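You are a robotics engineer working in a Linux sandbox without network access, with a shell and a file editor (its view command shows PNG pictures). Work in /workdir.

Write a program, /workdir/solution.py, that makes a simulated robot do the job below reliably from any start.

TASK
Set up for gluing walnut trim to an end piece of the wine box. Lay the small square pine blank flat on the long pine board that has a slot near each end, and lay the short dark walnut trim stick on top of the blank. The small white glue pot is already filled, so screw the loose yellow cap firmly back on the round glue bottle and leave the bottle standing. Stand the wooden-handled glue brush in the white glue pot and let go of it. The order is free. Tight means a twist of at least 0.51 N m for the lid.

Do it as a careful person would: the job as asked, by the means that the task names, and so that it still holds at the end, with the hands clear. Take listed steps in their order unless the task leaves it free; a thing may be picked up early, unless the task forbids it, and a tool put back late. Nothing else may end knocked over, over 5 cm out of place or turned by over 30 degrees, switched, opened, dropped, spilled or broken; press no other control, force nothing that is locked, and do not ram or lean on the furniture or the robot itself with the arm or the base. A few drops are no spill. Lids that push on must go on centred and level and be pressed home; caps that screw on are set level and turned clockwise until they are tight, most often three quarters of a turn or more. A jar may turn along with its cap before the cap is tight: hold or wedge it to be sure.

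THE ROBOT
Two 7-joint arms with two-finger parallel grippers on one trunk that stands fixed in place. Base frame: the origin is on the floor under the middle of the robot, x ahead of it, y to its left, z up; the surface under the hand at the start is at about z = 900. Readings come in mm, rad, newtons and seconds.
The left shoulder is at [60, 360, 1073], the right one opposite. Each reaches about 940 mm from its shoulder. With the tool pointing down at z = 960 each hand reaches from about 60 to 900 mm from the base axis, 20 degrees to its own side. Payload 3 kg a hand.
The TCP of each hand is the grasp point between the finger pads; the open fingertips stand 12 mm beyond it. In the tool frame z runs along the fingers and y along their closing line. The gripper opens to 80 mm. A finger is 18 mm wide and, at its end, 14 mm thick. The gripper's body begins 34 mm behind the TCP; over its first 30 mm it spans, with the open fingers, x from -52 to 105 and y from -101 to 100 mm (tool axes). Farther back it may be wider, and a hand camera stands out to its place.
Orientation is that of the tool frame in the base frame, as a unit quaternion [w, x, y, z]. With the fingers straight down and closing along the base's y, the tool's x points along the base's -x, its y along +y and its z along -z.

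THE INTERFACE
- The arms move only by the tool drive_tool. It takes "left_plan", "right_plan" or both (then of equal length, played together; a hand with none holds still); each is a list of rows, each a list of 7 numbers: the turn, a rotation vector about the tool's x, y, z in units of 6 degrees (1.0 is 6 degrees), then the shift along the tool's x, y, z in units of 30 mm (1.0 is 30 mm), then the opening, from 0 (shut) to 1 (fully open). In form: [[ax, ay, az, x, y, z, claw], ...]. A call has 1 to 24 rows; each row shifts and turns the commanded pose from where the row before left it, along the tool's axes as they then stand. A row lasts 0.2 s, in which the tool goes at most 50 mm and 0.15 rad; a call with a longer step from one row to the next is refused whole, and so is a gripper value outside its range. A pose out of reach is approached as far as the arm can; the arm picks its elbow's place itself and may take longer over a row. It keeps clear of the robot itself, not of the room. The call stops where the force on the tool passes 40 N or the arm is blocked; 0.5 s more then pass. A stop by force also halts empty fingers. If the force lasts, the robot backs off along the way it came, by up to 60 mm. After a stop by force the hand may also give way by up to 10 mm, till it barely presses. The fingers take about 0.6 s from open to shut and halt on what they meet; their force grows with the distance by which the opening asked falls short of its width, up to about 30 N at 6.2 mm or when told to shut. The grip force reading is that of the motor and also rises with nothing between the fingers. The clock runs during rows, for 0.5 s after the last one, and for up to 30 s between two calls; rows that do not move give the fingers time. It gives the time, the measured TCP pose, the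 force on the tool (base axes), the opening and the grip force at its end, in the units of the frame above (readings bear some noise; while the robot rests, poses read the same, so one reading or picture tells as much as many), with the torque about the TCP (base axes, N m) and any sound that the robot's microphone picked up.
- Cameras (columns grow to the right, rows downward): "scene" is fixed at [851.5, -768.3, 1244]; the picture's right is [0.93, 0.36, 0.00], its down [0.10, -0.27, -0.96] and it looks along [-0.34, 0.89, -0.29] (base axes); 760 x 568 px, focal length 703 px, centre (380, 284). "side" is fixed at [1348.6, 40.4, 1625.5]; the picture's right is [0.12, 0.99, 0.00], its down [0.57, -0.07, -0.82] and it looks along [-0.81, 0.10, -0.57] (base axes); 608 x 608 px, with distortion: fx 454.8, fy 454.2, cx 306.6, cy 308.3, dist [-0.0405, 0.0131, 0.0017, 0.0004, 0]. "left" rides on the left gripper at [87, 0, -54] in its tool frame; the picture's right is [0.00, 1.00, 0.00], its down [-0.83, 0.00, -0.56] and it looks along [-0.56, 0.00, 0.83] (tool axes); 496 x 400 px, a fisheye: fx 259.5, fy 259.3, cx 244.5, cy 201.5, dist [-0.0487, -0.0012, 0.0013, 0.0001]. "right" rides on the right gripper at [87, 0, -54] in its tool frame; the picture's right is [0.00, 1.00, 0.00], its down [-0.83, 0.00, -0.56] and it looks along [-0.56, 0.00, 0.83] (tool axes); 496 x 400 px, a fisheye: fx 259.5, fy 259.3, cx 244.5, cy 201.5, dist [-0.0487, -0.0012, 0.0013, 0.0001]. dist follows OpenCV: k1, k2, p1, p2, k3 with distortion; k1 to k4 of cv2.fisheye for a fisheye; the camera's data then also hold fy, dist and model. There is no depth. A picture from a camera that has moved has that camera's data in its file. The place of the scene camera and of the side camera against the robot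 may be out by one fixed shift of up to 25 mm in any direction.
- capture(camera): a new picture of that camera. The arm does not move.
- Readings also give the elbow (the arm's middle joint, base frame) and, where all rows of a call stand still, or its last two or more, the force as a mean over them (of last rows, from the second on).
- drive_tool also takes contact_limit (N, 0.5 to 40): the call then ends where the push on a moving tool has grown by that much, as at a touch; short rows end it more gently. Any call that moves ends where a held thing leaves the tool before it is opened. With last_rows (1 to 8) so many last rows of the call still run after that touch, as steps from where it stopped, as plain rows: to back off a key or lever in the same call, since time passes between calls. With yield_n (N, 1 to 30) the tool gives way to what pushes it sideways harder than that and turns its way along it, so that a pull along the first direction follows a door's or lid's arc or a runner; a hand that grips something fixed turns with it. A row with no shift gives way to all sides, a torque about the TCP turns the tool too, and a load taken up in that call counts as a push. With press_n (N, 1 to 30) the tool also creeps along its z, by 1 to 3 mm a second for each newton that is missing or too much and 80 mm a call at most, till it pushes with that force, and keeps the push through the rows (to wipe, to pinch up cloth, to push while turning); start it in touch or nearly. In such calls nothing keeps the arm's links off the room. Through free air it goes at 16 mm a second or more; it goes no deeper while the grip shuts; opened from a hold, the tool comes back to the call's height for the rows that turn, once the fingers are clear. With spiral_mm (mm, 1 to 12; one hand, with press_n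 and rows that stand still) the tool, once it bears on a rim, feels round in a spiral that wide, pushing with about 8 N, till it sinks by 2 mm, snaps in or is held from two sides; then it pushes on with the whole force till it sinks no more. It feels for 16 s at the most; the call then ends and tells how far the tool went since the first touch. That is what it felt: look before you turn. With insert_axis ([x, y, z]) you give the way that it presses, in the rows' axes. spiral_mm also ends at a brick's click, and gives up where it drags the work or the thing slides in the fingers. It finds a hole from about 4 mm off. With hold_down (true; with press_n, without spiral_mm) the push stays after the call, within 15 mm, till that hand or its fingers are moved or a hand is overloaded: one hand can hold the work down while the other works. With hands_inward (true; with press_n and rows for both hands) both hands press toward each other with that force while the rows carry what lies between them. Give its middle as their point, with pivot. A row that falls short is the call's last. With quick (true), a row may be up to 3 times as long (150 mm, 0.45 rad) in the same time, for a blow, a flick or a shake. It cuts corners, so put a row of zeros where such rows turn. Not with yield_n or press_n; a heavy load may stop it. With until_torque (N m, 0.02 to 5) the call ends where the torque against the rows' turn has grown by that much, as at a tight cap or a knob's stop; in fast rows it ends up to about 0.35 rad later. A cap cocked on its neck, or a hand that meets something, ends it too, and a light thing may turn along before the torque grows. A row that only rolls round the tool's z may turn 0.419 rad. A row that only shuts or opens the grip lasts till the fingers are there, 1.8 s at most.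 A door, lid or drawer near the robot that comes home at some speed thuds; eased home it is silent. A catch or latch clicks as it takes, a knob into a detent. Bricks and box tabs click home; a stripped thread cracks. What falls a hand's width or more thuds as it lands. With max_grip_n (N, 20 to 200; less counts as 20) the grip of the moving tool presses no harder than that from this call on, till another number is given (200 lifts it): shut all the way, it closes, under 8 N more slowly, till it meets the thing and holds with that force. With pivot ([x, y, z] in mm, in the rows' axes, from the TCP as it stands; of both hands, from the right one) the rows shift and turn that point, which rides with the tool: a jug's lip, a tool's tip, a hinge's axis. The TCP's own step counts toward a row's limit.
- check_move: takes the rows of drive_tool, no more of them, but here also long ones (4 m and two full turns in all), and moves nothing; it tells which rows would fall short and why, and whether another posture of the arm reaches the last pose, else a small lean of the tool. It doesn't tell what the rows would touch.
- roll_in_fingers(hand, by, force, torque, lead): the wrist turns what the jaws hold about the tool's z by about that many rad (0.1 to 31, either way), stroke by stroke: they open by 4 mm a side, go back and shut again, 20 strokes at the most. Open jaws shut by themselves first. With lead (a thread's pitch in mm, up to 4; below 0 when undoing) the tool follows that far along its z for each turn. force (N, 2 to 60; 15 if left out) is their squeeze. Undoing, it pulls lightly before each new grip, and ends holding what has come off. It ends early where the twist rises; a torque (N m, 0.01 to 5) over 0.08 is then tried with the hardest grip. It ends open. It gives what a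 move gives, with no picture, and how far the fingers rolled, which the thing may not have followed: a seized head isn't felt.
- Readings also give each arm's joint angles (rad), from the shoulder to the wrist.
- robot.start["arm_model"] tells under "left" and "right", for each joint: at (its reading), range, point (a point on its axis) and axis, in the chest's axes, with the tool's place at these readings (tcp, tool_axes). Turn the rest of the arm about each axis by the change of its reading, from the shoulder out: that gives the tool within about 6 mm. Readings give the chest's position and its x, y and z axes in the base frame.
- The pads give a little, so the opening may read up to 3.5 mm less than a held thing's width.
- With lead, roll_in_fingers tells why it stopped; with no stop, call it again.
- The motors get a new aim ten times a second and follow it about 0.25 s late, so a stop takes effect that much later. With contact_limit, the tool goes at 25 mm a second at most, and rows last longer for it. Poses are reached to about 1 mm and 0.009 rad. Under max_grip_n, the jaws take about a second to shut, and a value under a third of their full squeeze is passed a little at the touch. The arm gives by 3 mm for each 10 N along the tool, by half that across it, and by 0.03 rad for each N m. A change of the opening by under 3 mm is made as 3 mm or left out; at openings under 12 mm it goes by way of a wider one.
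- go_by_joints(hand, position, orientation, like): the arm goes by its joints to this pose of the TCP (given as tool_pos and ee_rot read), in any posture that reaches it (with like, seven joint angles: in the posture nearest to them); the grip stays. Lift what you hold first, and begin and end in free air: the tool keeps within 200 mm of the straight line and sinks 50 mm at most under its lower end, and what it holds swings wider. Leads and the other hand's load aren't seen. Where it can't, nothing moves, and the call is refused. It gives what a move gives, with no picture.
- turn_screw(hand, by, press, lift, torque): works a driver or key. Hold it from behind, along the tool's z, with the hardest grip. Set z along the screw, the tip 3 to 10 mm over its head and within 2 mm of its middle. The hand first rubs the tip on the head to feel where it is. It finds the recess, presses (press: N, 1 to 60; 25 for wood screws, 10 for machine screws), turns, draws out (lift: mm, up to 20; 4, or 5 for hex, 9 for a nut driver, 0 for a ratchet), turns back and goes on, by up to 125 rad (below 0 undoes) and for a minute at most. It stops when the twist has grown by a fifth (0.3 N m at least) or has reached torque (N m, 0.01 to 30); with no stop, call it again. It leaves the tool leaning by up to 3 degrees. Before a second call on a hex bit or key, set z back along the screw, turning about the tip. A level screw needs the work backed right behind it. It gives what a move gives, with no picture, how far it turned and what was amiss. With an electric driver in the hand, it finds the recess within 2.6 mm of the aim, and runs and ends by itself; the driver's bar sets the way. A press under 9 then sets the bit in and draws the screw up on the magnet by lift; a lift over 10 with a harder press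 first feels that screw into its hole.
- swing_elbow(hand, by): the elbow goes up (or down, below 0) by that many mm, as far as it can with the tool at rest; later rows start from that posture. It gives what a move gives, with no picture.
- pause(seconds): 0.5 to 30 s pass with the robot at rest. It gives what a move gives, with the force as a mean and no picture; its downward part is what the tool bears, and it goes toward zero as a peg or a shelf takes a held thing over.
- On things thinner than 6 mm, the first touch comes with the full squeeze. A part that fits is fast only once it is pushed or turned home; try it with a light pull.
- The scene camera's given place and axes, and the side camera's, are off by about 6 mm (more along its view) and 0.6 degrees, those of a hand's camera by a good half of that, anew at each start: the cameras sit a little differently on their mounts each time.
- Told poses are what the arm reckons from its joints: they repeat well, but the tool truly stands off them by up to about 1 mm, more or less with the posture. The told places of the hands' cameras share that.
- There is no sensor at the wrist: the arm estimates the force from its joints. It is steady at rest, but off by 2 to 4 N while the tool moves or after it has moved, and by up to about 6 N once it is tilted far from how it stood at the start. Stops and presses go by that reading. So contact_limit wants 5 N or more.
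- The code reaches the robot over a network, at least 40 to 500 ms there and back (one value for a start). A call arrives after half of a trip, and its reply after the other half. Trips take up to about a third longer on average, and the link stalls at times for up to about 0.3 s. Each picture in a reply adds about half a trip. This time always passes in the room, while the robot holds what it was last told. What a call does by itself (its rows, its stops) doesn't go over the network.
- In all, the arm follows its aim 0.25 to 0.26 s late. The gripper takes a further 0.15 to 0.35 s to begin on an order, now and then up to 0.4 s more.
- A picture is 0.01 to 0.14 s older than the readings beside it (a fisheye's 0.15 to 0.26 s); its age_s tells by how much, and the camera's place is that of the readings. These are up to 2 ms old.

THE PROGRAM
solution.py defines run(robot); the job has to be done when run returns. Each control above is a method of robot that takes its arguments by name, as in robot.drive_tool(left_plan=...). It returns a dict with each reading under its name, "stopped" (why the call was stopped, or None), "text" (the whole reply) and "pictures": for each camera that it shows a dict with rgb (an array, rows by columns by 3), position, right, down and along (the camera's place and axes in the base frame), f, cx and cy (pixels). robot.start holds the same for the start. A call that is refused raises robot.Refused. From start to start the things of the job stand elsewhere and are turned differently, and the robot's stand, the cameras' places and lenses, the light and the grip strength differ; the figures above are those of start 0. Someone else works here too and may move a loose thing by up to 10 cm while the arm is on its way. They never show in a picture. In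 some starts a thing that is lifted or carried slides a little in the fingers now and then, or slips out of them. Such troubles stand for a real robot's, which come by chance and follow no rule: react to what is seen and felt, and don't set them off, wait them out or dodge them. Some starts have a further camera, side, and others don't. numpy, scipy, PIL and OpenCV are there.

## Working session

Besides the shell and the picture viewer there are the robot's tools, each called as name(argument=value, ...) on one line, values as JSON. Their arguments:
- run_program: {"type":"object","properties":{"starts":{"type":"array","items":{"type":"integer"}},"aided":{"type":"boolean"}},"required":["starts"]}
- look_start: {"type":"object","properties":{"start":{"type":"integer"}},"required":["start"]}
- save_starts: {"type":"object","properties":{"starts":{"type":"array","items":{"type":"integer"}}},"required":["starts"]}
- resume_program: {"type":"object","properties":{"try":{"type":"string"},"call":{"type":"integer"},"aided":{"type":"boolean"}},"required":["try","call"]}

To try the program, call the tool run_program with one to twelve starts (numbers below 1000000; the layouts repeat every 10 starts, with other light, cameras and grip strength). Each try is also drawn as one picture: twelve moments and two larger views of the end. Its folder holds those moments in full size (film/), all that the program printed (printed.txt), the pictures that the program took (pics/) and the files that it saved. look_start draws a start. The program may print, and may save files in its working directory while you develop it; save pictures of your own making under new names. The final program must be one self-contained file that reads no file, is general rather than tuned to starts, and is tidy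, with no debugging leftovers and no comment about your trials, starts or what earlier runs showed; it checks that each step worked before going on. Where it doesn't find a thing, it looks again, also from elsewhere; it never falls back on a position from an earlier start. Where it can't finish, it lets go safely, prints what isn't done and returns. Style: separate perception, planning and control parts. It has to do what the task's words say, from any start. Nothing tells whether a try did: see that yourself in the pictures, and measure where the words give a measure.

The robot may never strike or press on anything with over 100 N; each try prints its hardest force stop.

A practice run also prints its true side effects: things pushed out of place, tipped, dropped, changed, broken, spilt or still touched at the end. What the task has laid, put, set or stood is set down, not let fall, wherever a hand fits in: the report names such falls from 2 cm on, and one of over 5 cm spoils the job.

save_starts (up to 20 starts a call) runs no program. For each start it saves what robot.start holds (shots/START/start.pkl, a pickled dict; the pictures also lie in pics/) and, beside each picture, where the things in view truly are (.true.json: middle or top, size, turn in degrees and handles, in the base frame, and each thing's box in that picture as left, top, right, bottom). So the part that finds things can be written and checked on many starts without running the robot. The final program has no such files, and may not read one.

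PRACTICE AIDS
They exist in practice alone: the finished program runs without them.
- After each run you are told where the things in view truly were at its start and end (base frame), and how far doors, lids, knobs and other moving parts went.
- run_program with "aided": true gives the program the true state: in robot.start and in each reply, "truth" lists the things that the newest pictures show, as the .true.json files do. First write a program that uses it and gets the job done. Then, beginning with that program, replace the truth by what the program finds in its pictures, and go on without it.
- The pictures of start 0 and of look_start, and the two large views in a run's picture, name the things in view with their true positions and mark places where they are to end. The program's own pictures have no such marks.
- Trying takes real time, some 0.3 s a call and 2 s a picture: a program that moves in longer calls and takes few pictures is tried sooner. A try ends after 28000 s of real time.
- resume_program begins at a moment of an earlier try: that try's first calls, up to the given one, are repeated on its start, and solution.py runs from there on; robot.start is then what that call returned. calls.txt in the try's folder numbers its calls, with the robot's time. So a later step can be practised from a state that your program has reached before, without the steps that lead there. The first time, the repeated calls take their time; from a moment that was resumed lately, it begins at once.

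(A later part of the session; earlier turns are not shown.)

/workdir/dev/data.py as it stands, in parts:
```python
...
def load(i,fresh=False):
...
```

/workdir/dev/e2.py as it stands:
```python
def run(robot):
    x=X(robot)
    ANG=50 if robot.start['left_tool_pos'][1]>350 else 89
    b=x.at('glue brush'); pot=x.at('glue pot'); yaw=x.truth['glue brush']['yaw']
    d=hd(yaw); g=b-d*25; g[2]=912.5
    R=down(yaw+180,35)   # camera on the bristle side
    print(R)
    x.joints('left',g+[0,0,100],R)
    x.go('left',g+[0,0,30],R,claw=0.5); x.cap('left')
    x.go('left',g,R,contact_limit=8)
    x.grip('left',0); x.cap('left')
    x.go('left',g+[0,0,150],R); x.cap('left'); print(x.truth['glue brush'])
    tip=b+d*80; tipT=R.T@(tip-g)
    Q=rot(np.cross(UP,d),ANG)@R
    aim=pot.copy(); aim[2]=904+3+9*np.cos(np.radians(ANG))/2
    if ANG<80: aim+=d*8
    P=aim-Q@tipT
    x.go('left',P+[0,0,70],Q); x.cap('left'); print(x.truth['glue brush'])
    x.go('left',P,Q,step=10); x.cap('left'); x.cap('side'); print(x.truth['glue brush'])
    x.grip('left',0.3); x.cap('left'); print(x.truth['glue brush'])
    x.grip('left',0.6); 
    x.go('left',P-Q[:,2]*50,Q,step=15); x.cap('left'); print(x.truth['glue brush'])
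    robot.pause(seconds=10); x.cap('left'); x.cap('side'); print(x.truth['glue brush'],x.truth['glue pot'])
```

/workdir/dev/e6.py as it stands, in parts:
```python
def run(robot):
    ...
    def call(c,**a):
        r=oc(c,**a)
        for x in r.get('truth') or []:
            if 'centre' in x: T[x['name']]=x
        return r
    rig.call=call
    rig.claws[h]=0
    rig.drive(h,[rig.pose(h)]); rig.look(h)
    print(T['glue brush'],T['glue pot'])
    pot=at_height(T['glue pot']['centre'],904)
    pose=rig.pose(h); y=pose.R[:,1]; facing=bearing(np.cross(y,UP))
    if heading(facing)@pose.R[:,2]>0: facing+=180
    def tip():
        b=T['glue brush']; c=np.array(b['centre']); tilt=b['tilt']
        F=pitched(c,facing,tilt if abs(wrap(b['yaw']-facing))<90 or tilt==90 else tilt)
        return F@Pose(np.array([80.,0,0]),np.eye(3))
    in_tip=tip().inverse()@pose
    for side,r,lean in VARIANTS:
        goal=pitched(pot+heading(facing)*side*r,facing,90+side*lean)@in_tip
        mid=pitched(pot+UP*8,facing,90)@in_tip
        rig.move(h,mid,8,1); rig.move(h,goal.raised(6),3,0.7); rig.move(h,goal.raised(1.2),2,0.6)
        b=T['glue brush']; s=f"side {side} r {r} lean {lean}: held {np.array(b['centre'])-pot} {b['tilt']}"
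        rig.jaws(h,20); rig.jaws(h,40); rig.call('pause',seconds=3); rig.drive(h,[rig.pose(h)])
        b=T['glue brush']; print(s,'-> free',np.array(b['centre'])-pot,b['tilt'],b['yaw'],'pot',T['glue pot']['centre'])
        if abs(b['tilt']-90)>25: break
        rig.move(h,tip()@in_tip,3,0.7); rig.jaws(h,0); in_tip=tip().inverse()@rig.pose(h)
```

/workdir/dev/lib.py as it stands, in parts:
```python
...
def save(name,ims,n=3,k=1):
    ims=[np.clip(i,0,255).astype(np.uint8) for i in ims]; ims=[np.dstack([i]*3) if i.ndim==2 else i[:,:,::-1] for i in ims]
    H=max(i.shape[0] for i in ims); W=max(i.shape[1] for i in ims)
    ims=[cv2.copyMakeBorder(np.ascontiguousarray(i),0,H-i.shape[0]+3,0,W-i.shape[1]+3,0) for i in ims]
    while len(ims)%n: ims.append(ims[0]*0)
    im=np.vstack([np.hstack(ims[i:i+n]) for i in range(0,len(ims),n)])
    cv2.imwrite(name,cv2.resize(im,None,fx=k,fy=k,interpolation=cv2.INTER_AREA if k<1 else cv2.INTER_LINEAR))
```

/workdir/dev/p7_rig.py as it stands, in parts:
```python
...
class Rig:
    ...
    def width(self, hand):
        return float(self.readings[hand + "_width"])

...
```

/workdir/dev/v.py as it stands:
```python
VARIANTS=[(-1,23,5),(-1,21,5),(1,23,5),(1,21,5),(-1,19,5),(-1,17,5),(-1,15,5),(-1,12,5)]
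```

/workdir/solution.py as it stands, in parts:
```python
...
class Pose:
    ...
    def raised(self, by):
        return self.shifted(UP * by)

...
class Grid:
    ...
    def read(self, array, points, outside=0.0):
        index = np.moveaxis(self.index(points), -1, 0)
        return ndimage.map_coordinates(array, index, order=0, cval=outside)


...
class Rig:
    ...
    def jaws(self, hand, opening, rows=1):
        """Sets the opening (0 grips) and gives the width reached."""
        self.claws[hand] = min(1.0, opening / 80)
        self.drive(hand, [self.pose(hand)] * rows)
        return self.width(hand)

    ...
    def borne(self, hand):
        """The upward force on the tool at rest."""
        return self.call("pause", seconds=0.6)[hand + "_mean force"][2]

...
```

resume_program(try="013_start20", call=497, aided=true)

```text
start 20: the program ran to its end; ended at 973 s after 12 calls; force stops 0; side effects: none; picture: runs/014_start20/film.png
truly, at the start (base frame, mm): square pine blank middle [559.0, -42.0, 909.0], turned -20.0 degrees; pine board face top [781.0, -35.0, 918.0], turned 57.0 degrees; short walnut trim middle [670.0, -288.0, 905.0], turned 34.0 degrees; round glue bottle middle [518.0, 108.0, 984.0], turned -6.0 degrees; glue brush middle [499.0, 424.0, 905.0], turned 88.0 degrees; glue pot top [748.0, 516.0, 904.0], turned 82.0 degrees; lid middle [650.0, 238.0, 910.0], turned -90.0 degrees; sanding block middle [810.0, 403.0, 915.0], turned 0.0 degrees; glue pot middle [748.0, 516.0, 920.0], turned 82.0 degrees; slotted pine board middle [781.0, -35.0, 909.0], turned 57.0 degrees; beech joining wafer middle [777.0, -276.0, 906.0], turned -87.0 degrees; sanding disc middle [953.0, 540.0, 1025.0], turned to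 0.0 degrees (shut 0.0, open 360.0)
truly, at the end (base frame, mm): square pine blank middle [792.0, -42.0, 927.0], turned -33.0 degrees; pine board face top [781.0, -35.0, 918.0], turned 57.0 degrees; short walnut trim middle [670.0, -288.0, 905.0], turned 34.0 degrees; round glue bottle middle [518.0, 108.0, 984.0], turned -6.0 degrees; glue brush middle [770.0, 467.0, 944.0], turned 114.0 degrees; glue pot top [749.0, 514.0, 904.0], turned 83.0 degrees; black stand middle [3120.0, -1841.0, 457.0], turned -90.0 degrees; glue pot middle [749.0, 514.0, 920.0], turned 83.0 degrees; sanding block middle [810.0, 403.0, 915.0], turned 0.0 degrees; sanding disc middle [953.0, 540.0, 1025.0], turned to 0.0 degrees (shut 0.0, open 360.0); sander switch middle [1025.0, 457.0, 988.0], turned to -22.0 degrees (shut -22.0, open 22.0); tape measure middle [980.0, 270.0, 933.0], turned -20.0 degrees; wine bottle middle [1150.0, 280.0, 1050.0], turned -80.0 degrees
truly, parts that move: sanding disc turns from 0 (shut) to 360 (open) degrees: 0 at the start, 0 to 0 on the way, 0 at the end; sliding box lid slides from 0 (shut) to 330 (open) mm: 0 at the start, 0 to 0 on the way, 0 at the end; sander switch turns from -22 (shut) to 22 (open) degrees: -22 at the start, -22 to -22 on the way, -22 at the end
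{'name': 'glue brush', 'centre': [749.0, 516.0, 1038.0], 'size': [160.0, 19.0, 11.0], 'yaw': -93.0, 'tilt': 90, 'foot_top_z': [958.0, 1119.0]} {'name': 'glue pot', 'centre': [748.0, 516.0, 920.0], 'size': [72.0, 70.0, 40.0], 'yaw': 82.0, 'tilt': 0, 'foot_top_z': [900.0, 940.0]}
side -1 r 23 lean 5: held [ 23. -19.  81.] 85 -> free [ 22. -49.  40.] 6 114.0 pot [749.0, 514.0, 920.0]
```

```bash
cd /workdir; ls runs/014_start20 runs/014_start20/film runs/014_start20/pics; cat runs/014_start20/calls.txt | tail -13
```

```text
runs/014_start20:
calls.txt
film
film.png
pics
printed.txt
solution.py

runs/014_start20/film:
00_0s.png
01_38s.png
02_74s.png
03_103s.png
04_145s.png
05_210s.png
06_327s.png
07_453s.png
08_628s.png
09_736s.png
10_862s.png
11_973s.png

runs/014_start20/pics:
554_left.json
554_left.png
497 953.3 s drive_tool
498 954.3 s drive_tool
499 955.6 s pause
500 955.9 s capture
501 958.1 s drive_tool
502 961.4 s drive_tool
503 962.8 s drive_tool
504 963.8 s drive_tool
505 964.8 s drive_tool
506 966.2 s drive_tool
507 967.6 s drive_tool
508 971.5 s pause
509 972.5 s drive_tool
```

View /workdir/runs/014_start20/film.png

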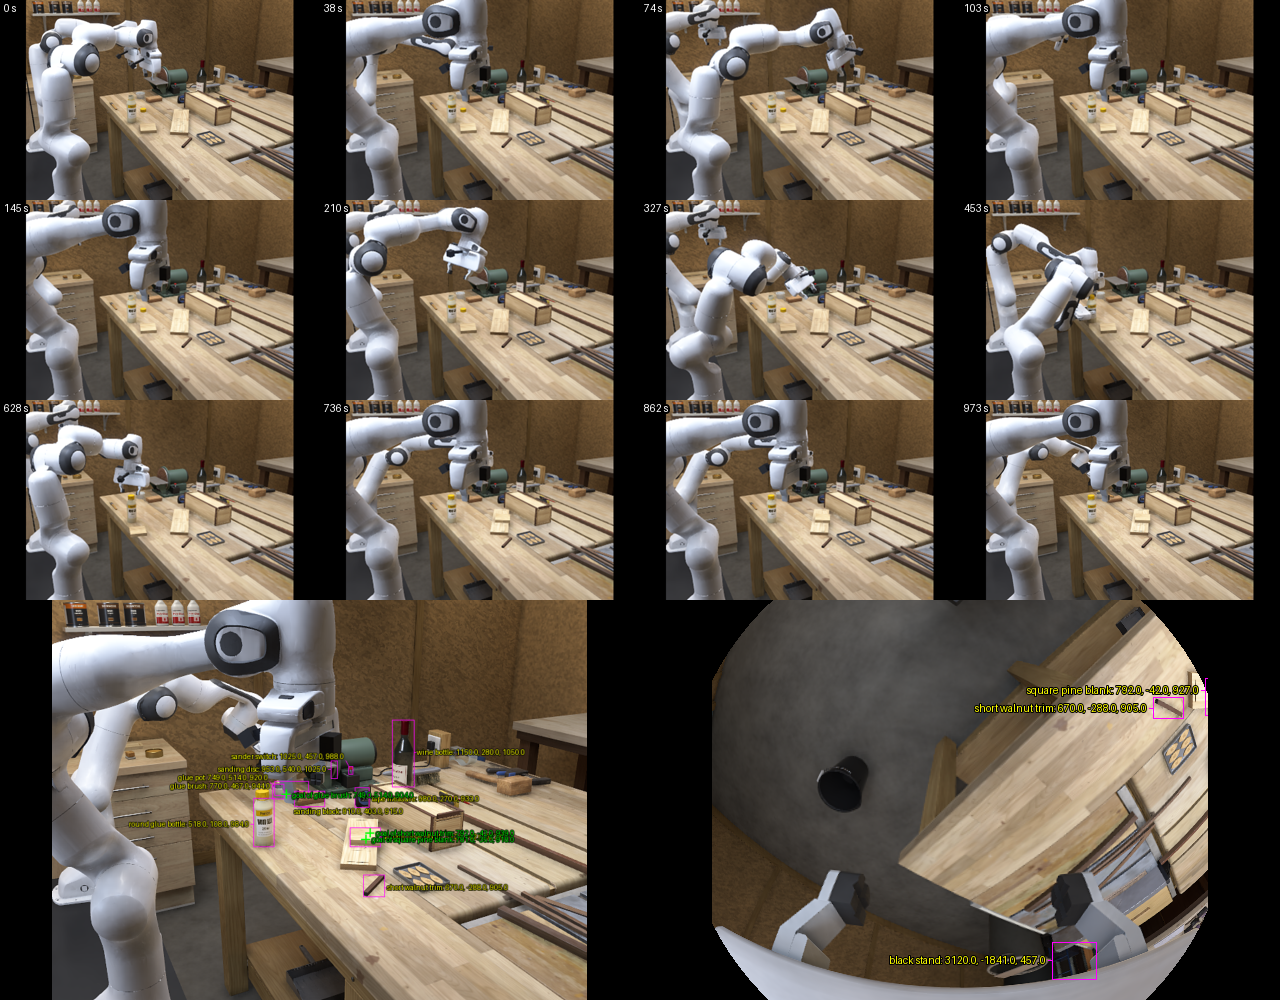

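```bash
cd /workdir && python3 - <<'EOF'
import pickle,cv2,numpy as np
from PIL import Image
a=Image.open('runs/014_start20/pics/554_left.png').convert('RGB').resize((992,800),Image.LANCZOS)
S=pickle.load(open('runs/013_start25/state.pkl','rb'))
b=Image.fromarray(np.asarray(S['pics'][61][1]['rgb'])).resize((992,800),Image.LANCZOS)
c=Image.fromarray(np.asarray(S['pics'][63][1]['rgb'])).resize((992,800),Image.LANCZOS)
m=Image.new('RGB',(1500,700)); m.paste(a.crop((250,0,750,700)),(0,0)); m.paste(b.crop((250,50,750,750)),(500,0)); m.paste(c.crop((250,0,750,700)),(1000,0)); m.save('/tmp/a.png')
EOF
```

```text
(no output)
```

View /tmp/a.png

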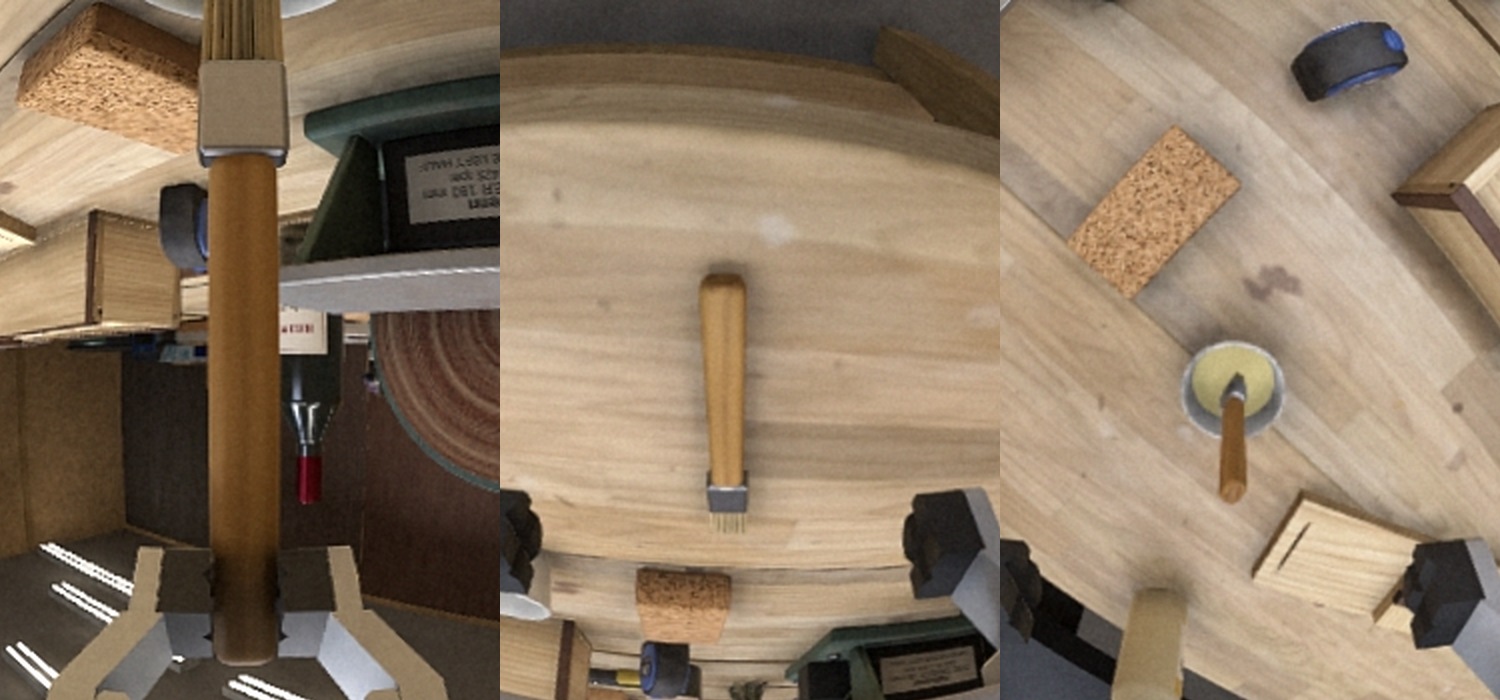

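```bash
cd /workdir/dev && python3 - <<'EOF'
s=open('e6.py').read()
s=s.replace("for side,r,lean in VARIANTS:","for side,r,lean,gap in VARIANTS:").replace("goal.raised(1.2),2,0.6","goal.raised(gap),2,0.6")
s=s.replace("""lean {lean}: held {np.array(b['centre'])-pot} {b['tilt']}\"""","""lean {lean} gap {gap}: held {np.array(b['centre'])-pot} {b['tilt']} F {rig.borne(h):.1f}\"""")
s=s.replace("rig.jaws(h,20); rig.jaws(h,40);","rig.jaws(h,20); s+=f\" open {T['glue brush']['tilt']}\"; rig.jaws(h,40);")
s=s.replace("    print(T['glue brush'],T['glue pot'])\n","")
open('e6.py','w').write(s)
EOF
cat > mk6.sh <<'EOF'
cd /workdir/dev; echo "VARIANTS=$1" > v.py; python3 -c "
import glob
open('../solution.py','w').write('\n\n'.join(open(f).read() for f in sorted(glob.glob('p[0-7]*.py'))+['${2:-e6.py}','v.py']))"
EOF
sh mk6.sh '[(1,0,0,1),(1,0,0,1),(1,0,0,2),(1,0,0,3),(1,0,1,1),(-1,0,1,1),(1,0,1.5,1),(-1,0,1.5,1),(1,0,0,-1),(1,0,0,-2),(1,0,2,1),(-1,0,2,1),(1,0,2.5,1),(-1,0,2.5,1),(1,0,3,1),(-1,0,3,1)]'
```

```text
(no output)
```

resume_program(try="013_start20", call=497, aided=true)

```text
start 20: the program ran to its end; ended at 994 s after 27 calls; force stops 0; side effects: glue brush is still touched; picture: runs/015_start20/film.png
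truly, at the start (base frame, mm): square pine blank middle [559.0, -42.0, 909.0], turned -20.0 degrees; pine board face top [781.0, -35.0, 918.0], turned 57.0 degrees; short walnut trim middle [670.0, -288.0, 905.0], turned 34.0 degrees; round glue bottle middle [518.0, 108.0, 984.0], turned -6.0 degrees; glue brush middle [499.0, 424.0, 905.0], turned 88.0 degrees; glue pot top [748.0, 516.0, 904.0], turned 82.0 degrees; lid middle [650.0, 238.0, 910.0], turned -90.0 degrees; sanding block middle [810.0, 403.0, 915.0], turned 0.0 degrees; glue pot middle [748.0, 516.0, 920.0], turned 82.0 degrees; slotted pine board middle [781.0, -35.0, 909.0], turned 57.0 degrees; beech joining wafer middle [777.0, -276.0, 906.0], turned -87.0 degrees; sanding disc middle [953.0, 540.0, 1025.0], turned to 0.0 degrees (shut 0.0, open 360.0)
truly, at the end (base frame, mm): square pine blank middle [792.0, -42.0, 927.0], turned -33.0 degrees; pine board face top [781.0, -35.0, 918.0], turned 57.0 degrees; short walnut trim middle [670.0, -288.0, 905.0], turned 34.0 degrees; round glue bottle middle [518.0, 108.0, 984.0], turned -6.0 degrees; glue brush middle [730.0, 532.0, 971.0], turned -40.0 degrees; glue pot top [748.0, 516.0, 904.0], turned 82.0 degrees; black stand middle [3120.0, -1841.0, 457.0], turned -90.0 degrees; glue pot middle [748.0, 516.0, 920.0], turned 82.0 degrees; sanding block middle [810.0, 403.0, 915.0], turned 0.0 degrees; sanding disc middle [953.0, 540.0, 1025.0], turned to 0.0 degrees (shut 0.0, open 360.0); sander switch middle [1025.0, 457.0, 988.0], turned to -22.0 degrees (shut -22.0, open 22.0); tape measure middle [980.0, 270.0, 933.0], turned -20.0 degrees; wine bottle middle [1150.0, 280.0, 1050.0], turned -80.0 degrees
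truly, parts that move: sanding disc turns from 0 (shut) to 360 (open) degrees: 0 at the start, 0 to 0 on the way, 0 at the end; sander switch turns from -22 (shut) to 22 (open) degrees: -22 at the start, -22 to -22 on the way, -22 at the end
side 1 r 0 lean 0 gap 1: held [ 0.  0. 81.] 90 F -2.9 open 104 -> free [-15.  13.  79.] 104 -40.0 pot [748.0, 516.0, 920.0]
side 1 r 0 lean 0 gap 1: held [-18.  16.  67.] 126 F -3.2 open 126 -> free [-18.  16.  67.] 126 -40.0 pot [748.0, 516.0, 920.0]
```

```bash
cd /workdir/dev && grep -n -i -A28 "brush" e2.py | head -70; python3 - <<'EOF'
s=open('e6.py').read()
s=s.replace("if abs(b['tilt']-90)>25: break","if abs(b['tilt']-90)>11: break")
open('e6.py','w').write(s)
EOF
sh mk6.sh '[(-1,0,1,1),(-1,0,1,1),(-1,0,1.5,1),(-1,0,2,1),(-1,0,0.5,1),(-1,0,1,3),(-1,0,1,-1),(-1,0,1,-2),(-1,0,2.5,1),(-1,0,0,1),(-1,0,3,1),(1,0,0.5,1),(1,0,1,1),(1,0,1.5,1)]'
```

```text
4:    b=x.at('glue brush'); pot=x.at('glue pot'); yaw=x.truth['glue brush']['yaw']
5-    d=hd(yaw); g=b-d*25; g[2]=912.5
6-    R=down(yaw+180,35)   # camera on the bristle side
7-    print(R)
8-    x.joints('left',g+[0,0,100],R)
9-    x.go('left',g+[0,0,30],R,claw=0.5); x.cap('left')
10-    x.go('left',g,R,contact_limit=8)
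11-    x.grip('left',0); x.cap('left')
12:    x.go('left',g+[0,0,150],R); x.cap('left'); print(x.truth['glue brush'])
13-    tip=b+d*80; tipT=R.T@(tip-g)
14-    Q=rot(np.cross(UP,d),ANG)@R
15-    aim=pot.copy(); aim[2]=904+3+9*np.cos(np.radians(ANG))/2
16-    if ANG<80: aim+=d*8
17-    P=aim-Q@tipT
18:    x.go('left',P+[0,0,70],Q); x.cap('left'); print(x.truth['glue brush'])
19:    x.go('left',P,Q,step=10); x.cap('left'); x.cap('side'); print(x.truth['glue brush'])
20:    x.grip('left',0.3); x.cap('left'); print(x.truth['glue brush'])
21-    x.grip('left',0.6); 
22:    x.go('left',P-Q[:,2]*50,Q,step=15); x.cap('left'); print(x.truth['glue brush'])
23:    robot.pause(seconds=10); x.cap('left'); x.cap('side'); print(x.truth['glue brush'],x.truth['glue pot'])
```

resume_program(try="013_start20", call=497, aided=true)

```text
start 20: the program ran to its end; ended at 1094 s after 97 calls; force stops 0; side effects: glue brush is still touched; picture: runs/016_start20/film.png
truly, at the start (base frame, mm): square pine blank middle [559.0, -42.0, 909.0], turned -20.0 degrees; pine board face top [781.0, -35.0, 918.0], turned 57.0 degrees; short walnut trim middle [670.0, -288.0, 905.0], turned 34.0 degrees; round glue bottle middle [518.0, 108.0, 984.0], turned -6.0 degrees; glue brush middle [499.0, 424.0, 905.0], turned 88.0 degrees; glue pot top [748.0, 516.0, 904.0], turned 82.0 degrees; lid middle [650.0, 238.0, 910.0], turned -90.0 degrees; sanding block middle [810.0, 403.0, 915.0], turned 0.0 degrees; glue pot middle [748.0, 516.0, 920.0], turned 82.0 degrees; slotted pine board middle [781.0, -35.0, 909.0], turned 57.0 degrees; beech joining wafer middle [777.0, -276.0, 906.0], turned -87.0 degrees; sanding disc middle [953.0, 540.0, 1025.0], turned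 to 0.0 degrees (shut 0.0, open 360.0)
truly, at the end (base frame, mm): square pine blank middle [792.0, -42.0, 927.0], turned -33.0 degrees; pine board face top [781.0, -35.0, 918.0], turned 57.0 degrees; short walnut trim middle [670.0, -288.0, 905.0], turned 34.0 degrees; round glue bottle middle [518.0, 108.0, 984.0], turned -6.0 degrees; glue brush middle [735.0, 526.0, 983.0], turned -38.0 degrees; glue pot top [748.0, 516.0, 904.0], turned 82.0 degrees; black stand middle [3120.0, -1841.0, 457.0], turned -90.0 degrees; glue pot middle [748.0, 516.0, 920.0], turned 82.0 degrees; sanding block middle [810.0, 403.0, 915.0], turned 0.0 degrees; sanding disc middle [953.0, 540.0, 1025.0], turned to 0.0 degrees (shut 0.0, open 360.0); sander switch middle [1025.0, 457.0, 988.0], turned to -22.0 degrees (shut -22.0, open 22.0); tape measure middle [980.0, 270.0, 933.0], turned -20.0 degrees
truly, parts that move: sanding disc turns from 0 (shut) to 360 (open) degrees: 0 at the start, 0 to 0 on the way, 0 at the end; sander switch turns from -22 (shut) to 22 (open) degrees: -22 at the start, -22 to -22 on the way, -22 at the end
side -1 r 0 lean 1 gap 1: held [ 1. -2. 81.] 89 F -1.8 open 90 -> free [ 0.  0. 80.] 90 139.0 pot [748.0, 516.0, 920.0]
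side -1 r 0 lean 1 gap 1: held [ 1. -1. 81.] 89 F -3.1 open 90 -> free [ 1.  0. 80.] 90 -40.0 pot [748.0, 516.0, 920.0]
side -1 r 0 lean 1.5 gap 1: held [ 1. -2. 81.] 89 F -3.5 open 91 -> free [-1.  0. 80.] 90 -35.0 pot [748.0, 516.0, 920.0]
side -1 r 0 lean 2 gap 1: held [ 3. -2. 80.] 88 F -2.4 open 89 -> free [ 1. -1. 80.] 90 -38.0 pot [748.0, 516.0, 920.0]
side -1 r 0 lean 0.5 gap 1: held [ 0. -1. 82.] 90 F -1.7 open 90 -> free [ 0. -1. 80.] 90 -35.0 pot [748.0, 516.0, 920.0]
side -1 r 0 lean 1 gap 3: held [ 2. -2. 83.] 89 F -3.4 open 90 -> free [ 1. -1. 80.] 90 -37.0 pot [748.0, 516.0, 920.0]
side -1 r 0 lean 1 gap -1: held [ 1. -1. 80.] 89 F 5.5 open 90 -> free [ 0.  0. 80.] 90 -38.0 pot [748.0, 516.0, 920.0]
side -1 r 0 lean 1 gap -2: held [ 1. -1. 80.] 89 F 10.2 open 102 -> free [-13.  10.  79.] 102 -38.0 pot [748.0, 516.0, 920.0]
```

```bash
cd /workdir/dev && sh mk6.sh '[(-1,0,1,1),(-1,0,0,1),(-1,0,2,1),(-1,0,0,1),(-1,0,2.5,1),(1,0,0.5,1),(-1,0,3,1),(1,0,1,1),(-1,0,3.5,1),(1,0,1.5,1),(-1,0,4,1),(1,0,2,1)]'
```

```text
(no output)
```

resume_program(try="013_start20", call=497, aided=true)

```text
start 20: the program ran to its end; ended at 1041 s after 61 calls; force stops 0; side effects: glue brush is still touched; picture: runs/017_start20/film.png
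truly, at the start (base frame, mm): square pine blank middle [559.0, -42.0, 909.0], turned -20.0 degrees; pine board face top [781.0, -35.0, 918.0], turned 57.0 degrees; short walnut trim middle [670.0, -288.0, 905.0], turned 34.0 degrees; round glue bottle middle [518.0, 108.0, 984.0], turned -6.0 degrees; glue brush middle [499.0, 424.0, 905.0], turned 88.0 degrees; glue pot top [748.0, 516.0, 904.0], turned 82.0 degrees; lid middle [650.0, 238.0, 910.0], turned -90.0 degrees; sanding block middle [810.0, 403.0, 915.0], turned 0.0 degrees; glue pot middle [748.0, 516.0, 920.0], turned 82.0 degrees; slotted pine board middle [781.0, -35.0, 909.0], turned 57.0 degrees; beech joining wafer middle [777.0, -276.0, 906.0], turned -87.0 degrees; sanding disc middle [953.0, 540.0, 1025.0], turned to 0.0 degrees (shut 0.0, open 360.0)
truly, at the end (base frame, mm): square pine blank middle [792.0, -42.0, 927.0], turned -33.0 degrees; pine board face top [781.0, -35.0, 918.0], turned 57.0 degrees; short walnut trim middle [670.0, -288.0, 905.0], turned 34.0 degrees; round glue bottle middle [518.0, 108.0, 984.0], turned -6.0 degrees; glue brush middle [735.0, 528.0, 983.0], turned -41.0 degrees; glue pot top [748.0, 516.0, 904.0], turned 82.0 degrees; black stand middle [3120.0, -1841.0, 457.0], turned -90.0 degrees; glue pot middle [748.0, 516.0, 920.0], turned 82.0 degrees; sanding block middle [810.0, 403.0, 915.0], turned 0.0 degrees; sanding disc middle [953.0, 540.0, 1025.0], turned to 0.0 degrees (shut 0.0, open 360.0); sander switch middle [1025.0, 457.0, 988.0], turned to -22.0 degrees (shut -22.0, open 22.0); tape measure middle [980.0, 270.0, 933.0], turned -20.0 degrees
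truly, parts that move: sanding disc turns from 0 (shut) to 360 (open) degrees: 0 at the start, 0 to 0 on the way, 0 at the end; sander switch turns from -22 (shut) to 22 (open) degrees: -22 at the start, -22 to -22 on the way, -22 at the end
side -1 r 0 lean 1 gap 1: held [ 1. -2. 81.] 89 F -1.6 open 90 -> free [-1. -1. 80.] 90 137.0 pot [748.0, 516.0, 920.0]
side -1 r 0 lean 0 gap 1: held [ 0.  0. 82.] 90 F -2.4 open 90 -> free [ 0.  1. 80.] 90 -38.0 pot [748.0, 516.0, 920.0]
side -1 r 0 lean 2 gap 1: held [ 2. -2. 81.] 88 F -1.8 open 90 -> free [-1. -1. 80.] 90 -34.0 pot [748.0, 516.0, 920.0]
side -1 r 0 lean 0 gap 1: held [ 0.  0. 81.] 90 F -2.4 open 90 -> free [ 0.  0. 80.] 90 -36.0 pot [748.0, 516.0, 920.0]
side -1 r 0 lean 2.5 gap 1: held [ 3. -2. 80.] 88 F -2.1 open 102 -> free [-13.  12.  79.] 102 -41.0 pot [748.0, 516.0, 920.0]
```

resume_program(try="013_start27", call=544, aided=true)

```text
start 27: the program ran to its end; ended at 1065 s after 63 calls; force stops 0; side effects: none; picture: runs/018_start27/film.png
truly, at the start (base frame, mm): square pine blank middle [544.0, -4.0, 909.0], turned -15.0 degrees; pine board face top [781.0, -9.0, 918.0], turned 113.0 degrees; short walnut trim middle [522.0, -118.0, 905.0], turned -167.0 degrees; round glue bottle middle [556.0, 124.0, 984.0], turned -17.0 degrees; glue brush middle [689.0, 435.0, 905.0], turned 122.0 degrees; glue pot top [733.0, 272.0, 904.0], turned -94.0 degrees; black stand middle [3120.0, -1791.0, 457.0], turned -90.0 degrees; slotted pine board middle [781.0, -9.0, 909.0], turned 113.0 degrees; lid middle [650.0, 246.0, 910.0], turned -90.0 degrees; beech joining wafer middle [777.0, -268.0, 906.0], turned -87.0 degrees
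truly, at the end (base frame, mm): square pine blank middle [790.0, -4.0, 927.0], turned 23.0 degrees; pine board face top [781.0, -9.0, 918.0], turned 113.0 degrees; short walnut trim middle [790.0, -6.0, 941.0], turned -67.0 degrees; round glue bottle middle [556.0, 123.0, 984.0], turned -17.0 degrees; glue brush middle [765.0, 216.0, 935.0], turned 116.0 degrees; glue pot top [733.0, 272.0, 904.0], turned -94.0 degrees; black stand middle [3120.0, -1791.0, 457.0], turned -90.0 degrees; glue pot middle [733.0, 272.0, 920.0], turned -94.0 degrees; sanding block middle [817.0, 419.0, 915.0], turned 4.0 degrees; lid middle [556.0, 123.0, 1062.0], turned 17.0 degrees; tape measure middle [980.0, 320.0, 933.0], turned -20.0 degrees; slotted pine board middle [781.0, -9.0, 909.0], turned 113.0 degrees; pine wine box middle [995.0, 50.0, 956.0], turned -90.0 degrees; sliding box lid middle [995.0, 37.0, 1000.0], slid to 0.0 (shut 0.0, open 330.0); wine bottle middle [1150.0, 330.0, 1050.0], turned -80.0 degrees
truly, parts that move: sliding box lid slides from 0 (shut) to 330 (open) mm: 0 at the start, 0 to 0 on the way, 0 at the end; sanding disc turns from 0 (shut) to 360 (open) degrees: 0 at the start, 0 to 0 on the way, 0 at the end; sander switch turns from -22 (shut) to 22 (open) degrees: -22 at the start, -22 to -22 on the way, -22 at the end
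side -1 r 0 lean 1 gap 1: held [ 1. -1. 81.] 89 F 3.7 open 90 -> free [ 1.  0. 80.] 90 28.0 pot [733.0, 272.0, 920.0]
side -1 r 0 lean 0 gap 1: held [ 1.  0. 82.] 90 F 2.9 open 90 -> free [ 1.  0. 80.] 90 33.0 pot [733.0, 272.0, 920.0]
side -1 r 0 lean 2 gap 1: held [ 2. -3. 82.] 88 F 3.7 open 88 -> free [ 2. -3. 81.] 88 124.0 pot [733.0, 272.0, 920.0]
side -1 r 0 lean 0 gap 1: held [ 0.  0. 81.] 89 F 3.9 open 90 -> free [-1.  1. 80.] 90 27.0 pot [733.0, 272.0, 920.0]
side -1 r 0 lean 2.5 gap 1: held [ 2. -4. 80.] 88 F 3.5 open 16 -> free [ 32. -56.  31.] 22 116.0 pot [733.0, 272.0, 920.0]
```

```bash
cd /workdir/dev && python3 - <<'EOF'
s=open('e6.py').read()
s=s.replace("""rig.jaws(h,20); s+=""","""w=rig.width(h); s+=f" w {w} {rig.jaws(h,w+0.7,3)} {rig.readings[h+'_grasp_force']} {T['glue brush']['tilt']} {rig.jaws(h,w+3.8,3)}"; s+=""")
open('e6.py','w').write(s)
EOF
sh mk6.sh '[(1,0,0,1),(1,0,0.5,1),(1,0,1,1),(-1,0,1.5,1),(1,0,0,-1),(1,0,1.5,1),(-1,0,2,1),(1,0,0,-2),(1,0,2,1)]'
```

```text
(no output)
```

resume_program(try="013_start20", call=497, aided=true)

```text
start 20: the program ran to its end; ended at 1014 s after 43 calls; force stops 0; side effects: none; picture: runs/019_start20/film.png
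truly, at the start (base frame, mm): square pine blank middle [559.0, -42.0, 909.0], turned -20.0 degrees; pine board face top [781.0, -35.0, 918.0], turned 57.0 degrees; short walnut trim middle [670.0, -288.0, 905.0], turned 34.0 degrees; round glue bottle middle [518.0, 108.0, 984.0], turned -6.0 degrees; glue brush middle [499.0, 424.0, 905.0], turned 88.0 degrees; glue pot top [748.0, 516.0, 904.0], turned 82.0 degrees; lid middle [650.0, 238.0, 910.0], turned -90.0 degrees; sanding block middle [810.0, 403.0, 915.0], turned 0.0 degrees; glue pot middle [748.0, 516.0, 920.0], turned 82.0 degrees; slotted pine board middle [781.0, -35.0, 909.0], turned 57.0 degrees; beech joining wafer middle [777.0, -276.0, 906.0], turned -87.0 degrees; sanding disc middle [953.0, 540.0, 1025.0], turned to 0.0 degrees (shut 0.0, open 360.0)
truly, at the end (base frame, mm): square pine blank middle [792.0, -42.0, 927.0], turned -33.0 degrees; pine board face top [781.0, -35.0, 918.0], turned 57.0 degrees; short walnut trim middle [670.0, -288.0, 905.0], turned 34.0 degrees; round glue bottle middle [518.0, 108.0, 984.0], turned -6.0 degrees; glue brush middle [773.0, 473.0, 944.0], turned 119.0 degrees; glue pot top [748.0, 516.0, 904.0], turned 82.0 degrees; black stand middle [3120.0, -1841.0, 457.0], turned -90.0 degrees; glue pot middle [748.0, 516.0, 920.0], turned 82.0 degrees; sanding block middle [810.0, 403.0, 915.0], turned 0.0 degrees; sanding disc middle [953.0, 540.0, 1025.0], turned to 0.0 degrees (shut 0.0, open 360.0); sander switch middle [1025.0, 457.0, 988.0], turned to -22.0 degrees (shut -22.0, open 22.0); tape measure middle [980.0, 270.0, 933.0], turned -20.0 degrees
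truly, parts that move: sanding disc turns from 0 (shut) to 360 (open) degrees: 0 at the start, 0 to 0 on the way, 0 at the end; sander switch turns from -22 (shut) to 22 (open) degrees: -22 at the start, -22 to -22 on the way, -22 at the end
side 1 r 0 lean 0 gap 1: held [ 0.  0. 81.] 90 F -2.4 w 13.3 13.9 0.1 90 17.0 open 90 -> free [-1.  0. 80.] 90 -36.0 pot [748.0, 516.0, 920.0]
side 1 r 0 lean 0.5 gap 1: held [-1.  1. 81.] 90 F -3.9 w 13.3 13.9 0.2 90 17.0 open 90 -> free [ 0.  1. 80.] 90 -38.0 pot [748.0, 516.0, 920.0]
side 1 r 0 lean 1 gap 1: held [-1.  0. 81.] 91 F -2.0 w 13.3 13.9 0.0 92 17.0 open 46 -> free [ 25. -43.  40.] 6 119.0 pot [748.0, 516.0, 920.0]
```

resume_program(try="013_start27", call=544, aided=true)

```text
start 27: the program ran to its end; ended at 1156 s after 128 calls; force stops 0; side effects: glue brush is still touched; picture: runs/020_start27/film.png
truly, at the start (base frame, mm): square pine blank middle [544.0, -4.0, 909.0], turned -15.0 degrees; pine board face top [781.0, -9.0, 918.0], turned 113.0 degrees; short walnut trim middle [522.0, -118.0, 905.0], turned -167.0 degrees; round glue bottle middle [556.0, 124.0, 984.0], turned -17.0 degrees; glue brush middle [689.0, 435.0, 905.0], turned 122.0 degrees; glue pot top [733.0, 272.0, 904.0], turned -94.0 degrees; black stand middle [3120.0, -1791.0, 457.0], turned -90.0 degrees; slotted pine board middle [781.0, -9.0, 909.0], turned 113.0 degrees; lid middle [650.0, 246.0, 910.0], turned -90.0 degrees; beech joining wafer middle [777.0, -268.0, 906.0], turned -87.0 degrees
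truly, at the end (base frame, mm): square pine blank middle [790.0, -4.0, 927.0], turned 23.0 degrees; pine board face top [781.0, -9.0, 918.0], turned 113.0 degrees; short walnut trim middle [790.0, -6.0, 941.0], turned -67.0 degrees; round glue bottle middle [556.0, 123.0, 984.0], turned -17.0 degrees; glue brush middle [732.0, 272.0, 984.0], turned 29.0 degrees; glue pot top [733.0, 272.0, 904.0], turned -94.0 degrees; black stand middle [3120.0, -1791.0, 457.0], turned -90.0 degrees; glue pot middle [733.0, 272.0, 920.0], turned -94.0 degrees; sanding block middle [817.0, 419.0, 915.0], turned 4.0 degrees; lid middle [556.0, 123.0, 1062.0], turned 17.0 degrees; tape measure middle [980.0, 320.0, 933.0], turned -20.0 degrees; slotted pine board middle [781.0, -9.0, 909.0], turned 113.0 degrees; pine wine box middle [995.0, 50.0, 956.0], turned -90.0 degrees; sliding box lid middle [995.0, 37.0, 1000.0], slid to 0.0 (shut 0.0, open 330.0); wine bottle middle [1150.0, 330.0, 1050.0], turned -80.0 degrees
truly, parts that move: sliding box lid slides from 0 (shut) to 330 (open) mm: 0 at the start, 0 to 0 on the way, 0 at the end
side 1 r 0 lean 0 gap 1: held [ 0.  0. 81.] 90 F 3.1 w 13.0 14.0 0.2 90 17.2 open 90 -> free [ 1.  0. 81.] 90 -16.0 pot [733.0, 272.0, 920.0]
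side 1 r 0 lean 0.5 gap 1: held [ 0.  0. 81.] 91 F 3.8 w 13.3 14.3 0.1 90 17.2 open 90 -> free [ 1. -1. 80.] 90 33.0 pot [733.0, 272.0, 920.0]
side 1 r 0 lean 1 gap 1: held [ 0.  2. 82.] 91 F 3.4 w 13.3 14.3 0.0 90 17.2 open 90 -> free [ 0.  1. 80.] 90 31.0 pot [733.0, 272.0, 920.0]
side -1 r 0 lean 1.5 gap 1: held [ 2. -2. 81.] 89 F 4.1 w 13.3 14.3 0.0 89 17.2 open 90 -> free [ 1.  0. 80.] 90 33.0 pot [733.0, 272.0, 920.0]
side 1 r 0 lean 0 gap -1: held [ 1.  0. 80.] 90 F 10.2 w 13.3 14.3 0.1 90 17.2 open 90 -> free [ 1.  0. 80.] 90 32.0 pot [733.0, 272.0, 920.0]
side 1 r 0 lean 1.5 gap 1: held [-1.  2. 81.] 91 F 3.2 w 13.3 14.3 0.1 91 17.2 open 90 -> free [ 0.  0. 80.] 90 32.0 pot [733.0, 272.0, 920.0]
side -1 r 0 lean 2 gap 1: held [ 1. -2. 81.] 88 F 4.5 w 13.3 14.3 0.1 91 17.4 open 89 -> free [-1.  0. 80.] 90 -42.0 pot [733.0, 272.0, 920.0]
side 1 r 0 lean 0 gap -2: held [ 0.  0. 80.] 90 F 19.1 w 13.3 14.3 0.0 91 17.2 open 90 -> free [ 1.  0. 80.] 90 32.0 pot [733.0, 272.0, 920.0]
side 1 r 0 lean 2 gap 1: held [-2.  2. 81.] 92 F 2.9 w 13.3 14.3 0.1 91 17.2 open 90 -> free [ 0.  0. 80.] 90 31.0 pot [733.0, 272.0, 920.0]
```

```bash
cd /workdir/dev && sed -i "s/rig.call('pause',seconds=3)/rig.call('pause',seconds=20)/" e6.py && sh mk6.sh '[(-1,22,3,0.5),(1,22,3,0.5),(-1,21,3,0.5),(1,21,3,0.5),(-1,20,3,0.5),(1,20,3,0.5),(-1,19,3,0.5),(-1,18,3,0.5),(-1,17,3,0.5)]'
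```

```text
(no output)
```

resume_program(try="013_start27", call=544, aided=true)

```text
start 27: the program ran to its end; ended at 1051 s after 23 calls; force stops 0; side effects: glue brush is still touched; picture: runs/021_start27/film.png
truly, at the start (base frame, mm): square pine blank middle [544.0, -4.0, 909.0], turned -15.0 degrees; pine board face top [781.0, -9.0, 918.0], turned 113.0 degrees; short walnut trim middle [522.0, -118.0, 905.0], turned -167.0 degrees; round glue bottle middle [556.0, 124.0, 984.0], turned -17.0 degrees; glue brush middle [689.0, 435.0, 905.0], turned 122.0 degrees; glue pot top [733.0, 272.0, 904.0], turned -94.0 degrees; black stand middle [3120.0, -1791.0, 457.0], turned -90.0 degrees; slotted pine board middle [781.0, -9.0, 909.0], turned 113.0 degrees; lid middle [650.0, 246.0, 910.0], turned -90.0 degrees; beech joining wafer middle [777.0, -268.0, 906.0], turned -87.0 degrees
truly, at the end (base frame, mm): square pine blank middle [790.0, -4.0, 927.0], turned 23.0 degrees; pine board face top [781.0, -9.0, 918.0], turned 113.0 degrees; short walnut trim middle [790.0, -6.0, 941.0], turned -67.0 degrees; round glue bottle middle [556.0, 123.0, 984.0], turned -17.0 degrees; glue brush middle [714.0, 308.0, 980.0], turned -62.0 degrees; glue pot top [734.0, 272.0, 904.0], turned -94.0 degrees; black stand middle [3120.0, -1791.0, 457.0], turned -90.0 degrees; glue pot middle [734.0, 272.0, 920.0], turned -94.0 degrees; sanding block middle [817.0, 419.0, 915.0], turned 4.0 degrees; lid middle [556.0, 123.0, 1062.0], turned 17.0 degrees; tape measure middle [980.0, 320.0, 933.0], turned -20.0 degrees; slotted pine board middle [781.0, -9.0, 909.0], turned 113.0 degrees; pine wine box middle [995.0, 50.0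, 956.0], turned -90.0 degrees; sliding box lid middle [995.0, 37.0, 1000.0], slid to 0.0 (shut 0.0, open 330.0); wine bottle middle [1150.0, 330.0, 1050.0], turned -80.0 degrees
truly, parts that move: sliding box lid slides from 0 (shut) to 330 (open) mm: 0 at the start, 0 to 0 on the way, 0 at the end
side -1 r 22 lean 3 gap 0.5: held [ 13. -23.  81.] 88 F 3.3 w 13.0 14.0 0.0 91 17.2 open 89 -> free [ 12. -19.  80.] 90 65.0 pot [734.0, 271.0, 920.0]
side 1 r 22 lean 3 gap 0.5: held [-12.  23.  81.] 93 F 4.9 w 13.0 14.0 0.1 112 17.2 open 112 -> free [-19.  36.  76.] 112 -62.0 pot [734.0, 272.0, 920.0]
```

```bash
cd /workdir/dev && sed -i "s/rig.call('pause',seconds=20)/rig.call('pause',seconds=3)/; s/rig.jaws(h,w+0.7,3)/rig.jaws(h,w+1.6,12)/; s/w+3.8,3/w+4.8,6/" e6.py && sh mk6.sh '[(1,0,0,0.5),(1,0,0.5,0.5),(1,0,1,0.5),(-1,0,1,0.5),(-1,0,1.5,0.5),(1,0,0,-1),(1,0,1,-0.5),(1,0,1.5,0.5),(-1,0,2,0.5),(1,0,0,-2),(1,0,2,0.5)]'
```

```text
(no output)
```

resume_program(try="013_start20", call=497, aided=true)

```text
start 20: the program ran to its end; ended at 1077 s after 76 calls; force stops 0; side effects: glue brush is still touched; picture: runs/022_start20/film.png
truly, at the start (base frame, mm): square pine blank middle [559.0, -42.0, 909.0], turned -20.0 degrees; pine board face top [781.0, -35.0, 918.0], turned 57.0 degrees; short walnut trim middle [670.0, -288.0, 905.0], turned 34.0 degrees; round glue bottle middle [518.0, 108.0, 984.0], turned -6.0 degrees; glue brush middle [499.0, 424.0, 905.0], turned 88.0 degrees; glue pot top [748.0, 516.0, 904.0], turned 82.0 degrees; lid middle [650.0, 238.0, 910.0], turned -90.0 degrees; sanding block middle [810.0, 403.0, 915.0], turned 0.0 degrees; glue pot middle [748.0, 516.0, 920.0], turned 82.0 degrees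; slotted pine board middle [781.0, -35.0, 909.0], turned 57.0 degrees; beech joining wafer middle [777.0, -276.0, 906.0], turned -87.0 degrees; sanding disc middle [953.0, 540.0, 1025.0], turned to 0.0 degrees (shut 0.0, open 360.0)
truly, at the end (base frame, mm): square pine blank middle [792.0, -42.0, 927.0], turned -33.0 degrees; pine board face top [781.0, -35.0, 918.0], turned 57.0 degrees; short walnut trim middle [670.0, -288.0, 905.0], turned 34.0 degrees; round glue bottle middle [518.0, 108.0, 984.0], turned -6.0 degrees; glue brush middle [733.0, 529.0, 983.0], turned -39.0 degrees; glue pot top [748.0, 516.0, 904.0], turned 82.0 degrees; black stand middle [3120.0, -1841.0, 457.0], turned -90.0 degrees; glue pot middle [748.0, 516.0, 920.0], turned 82.0 degrees; sanding block middle [810.0, 403.0, 915.0], turned 0.0 degrees; sanding disc middle [953.0, 540.0, 1025.0], turned to 0.0 degrees (shut 0.0, open 360.0); sander switch middle [1025.0, 457.0, 988.0], turned to -22.0 degrees (shut -22.0, open 22.0); tape measure middle [980.0, 270.0, 933.0], turned -20.0 degrees
truly, parts that move: sanding disc turns from 0 (shut) to 360 (open) degrees: 0 at the start, 0 to 0 on the way, 0 at the end; sander switch turns from -22 (shut) to 22 (open) degrees: -22 at the start, -22 to -22 on the way, -22 at the end
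side 1 r 0 lean 0 gap 0.5: held [ 0.  0. 81.] 90 F -2.4 w 13.3 15.0 0.1 90 18.0 open 90 -> free [-1.  0. 80.] 90 -36.0 pot [748.0, 516.0, 920.0]
side 1 r 0 lean 0.5 gap 0.5: held [ 0.  1. 81.] 90 F -2.7 w 13.3 15.0 0.1 90 18.0 open 90 -> free [ 0.  0. 80.] 90 -37.0 pot [748.0, 516.0, 920.0]
side 1 r 0 lean 1 gap 0.5: held [-1.  0. 81.] 91 F -1.9 w 13.3 15.0 0.0 90 18.0 open 90 -> free [ 0. -1. 80.] 90 -35.0 pot [748.0, 516.0, 920.0]
side -1 r 0 lean 1 gap 0.5: held [ 1. -1. 80.] 89 F -2.3 w 13.3 15.0 0.1 90 18.0 open 90 -> free [ 0.  0. 80.] 90 -37.0 pot [748.0, 516.0, 920.0]
side -1 r 0 lean 1.5 gap 0.5: held [ 2. -1. 81.] 88 F -2.7 w 13.3 15.0 0.0 90 18.0 open 89 -> free [ 0.  1. 80.] 90 -38.0 pot [748.0, 516.0, 920.0]
side 1 r 0 lean 0 gap -1: held [-1.  1. 80.] 90 F 2.8 w 13.3 15.0 0.0 91 18.0 open 103 -> free [-15.  13.  79.] 103 -40.0 pot [748.0, 516.0, 920.0]
```

```bash
cd /workdir
sed -n '/== lay_trim/,/== stand_brush/p' runs/013_start27/log.txt | grep -v 'watch pic [0-9]* $' | grep -v '== ' | cut -c1-160 | head -60; sed -n '/== lay_trim/,/== stand_brush/p' runs/013_start23/log.txt | grep -E 'begin|TROUBLE|watch' | cut -c1-160 | head -24; grep -o "sanding block middle[^;]*" runs/013_start27/* 2>/dev/null | head -3
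```

```text
 751.3   begin left c2.6 moving  (180, 0, 34.0, 25)  14 0
 755.0   at hover p=[ 544.7 -113.2  989.6] w=79.6 F=[0.7, -0.3, -0.3]
 756.2   watch pic 55 trim [ 522.2 -118.4  900. ] 13 s0.72 err [ 0.2 -0.4] 0
 760.4   at above p=[ 546.8 -112.8  944.7] w=34.3 F=[0.3, -0.6, 1.4]
 763.5   at grip p=[ 546.9 -113.1  913.8] w=34.3 F=[0.6, 0.8, 0.9]
 764.8    truth trim [522.0, -120.0, 905.0] -167.0 0
 764.8   grip trim 11.2 28.9
 766.1    truth trim [521.0, -120.0, 955.0] -167.0 0
 768.3    truth trim [655.0, -63.0, 954.0] -117.0 0
 770.4    truth trim [790.0, -6.0, 955.0] -67.0 0
 770.4   at over p=[779.1  18.1 964.2] w=11.2 F=[-0.8, -1.3, -0.5]
 773.0    truth trim [790.0, -6.0, 953.0] -67.0 0
 774.7    truth trim [790.0, -6.0, 941.0] -67.0 0
 774.7   at set p=[779.3  18.5 950.2] w=11.2 F=[1.1, 0.8, 0.4]
 779.0   at away p=[778.5  18.9 999.5] w=34.3 F=[0.3, -0.6, -0.4]
 782.8 !! TROUBLE in go the left hand fell short by 9 mm and 0 degrees
 786.9 !! TROUBLE in go the left hand fell short by 15 mm and 0 degrees
 810.0    board [780.4  -9.1 900. ] 113 s0.82 err [-0.6 -0.1] -0
 844.3    blank [789.1  -5.6 918. ] 23 s0.79 err [-0.9 -1.6] 0
 871.6    trim [788.8  -6.3 936. ] 113 s1.00 err [-1.2 -0.3] -0
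 596.4   begin left c1.3 moving  (180, 0, 34.0, 0)  50 0
 597.7   watch pic 40 
 601.5 !! TROUBLE in watch the trim is not where it was
 704.2   begin left c0.9 moving  (180, 0, 34.0, 0)  50 0
 705.6   watch pic 51 
 709.5 !! TROUBLE in watch the trim is not where it was
 807.2   begin left c0.9 moving  (180, 0, 34.0, 0)  50 0
 808.7   watch pic 62 
 812.5 !! TROUBLE in watch the trim is not where it was
 918.4   begin left c0.9 moving  (180, 0, 34.0, 0)  50 0
 919.8   watch pic 73 
 923.6 !! TROUBLE in watch the trim is not where it was
1022.3   begin left c0.9 moving  (180, 0, 34.0, 0)  50 0
1023.7   watch pic 84 
1027.7   watch pic 85 trim [ 603.5 -166.1  900. ] 72 s0.73 err [-0.5 -1.1] 0
1043.0   watch pic 86 
```

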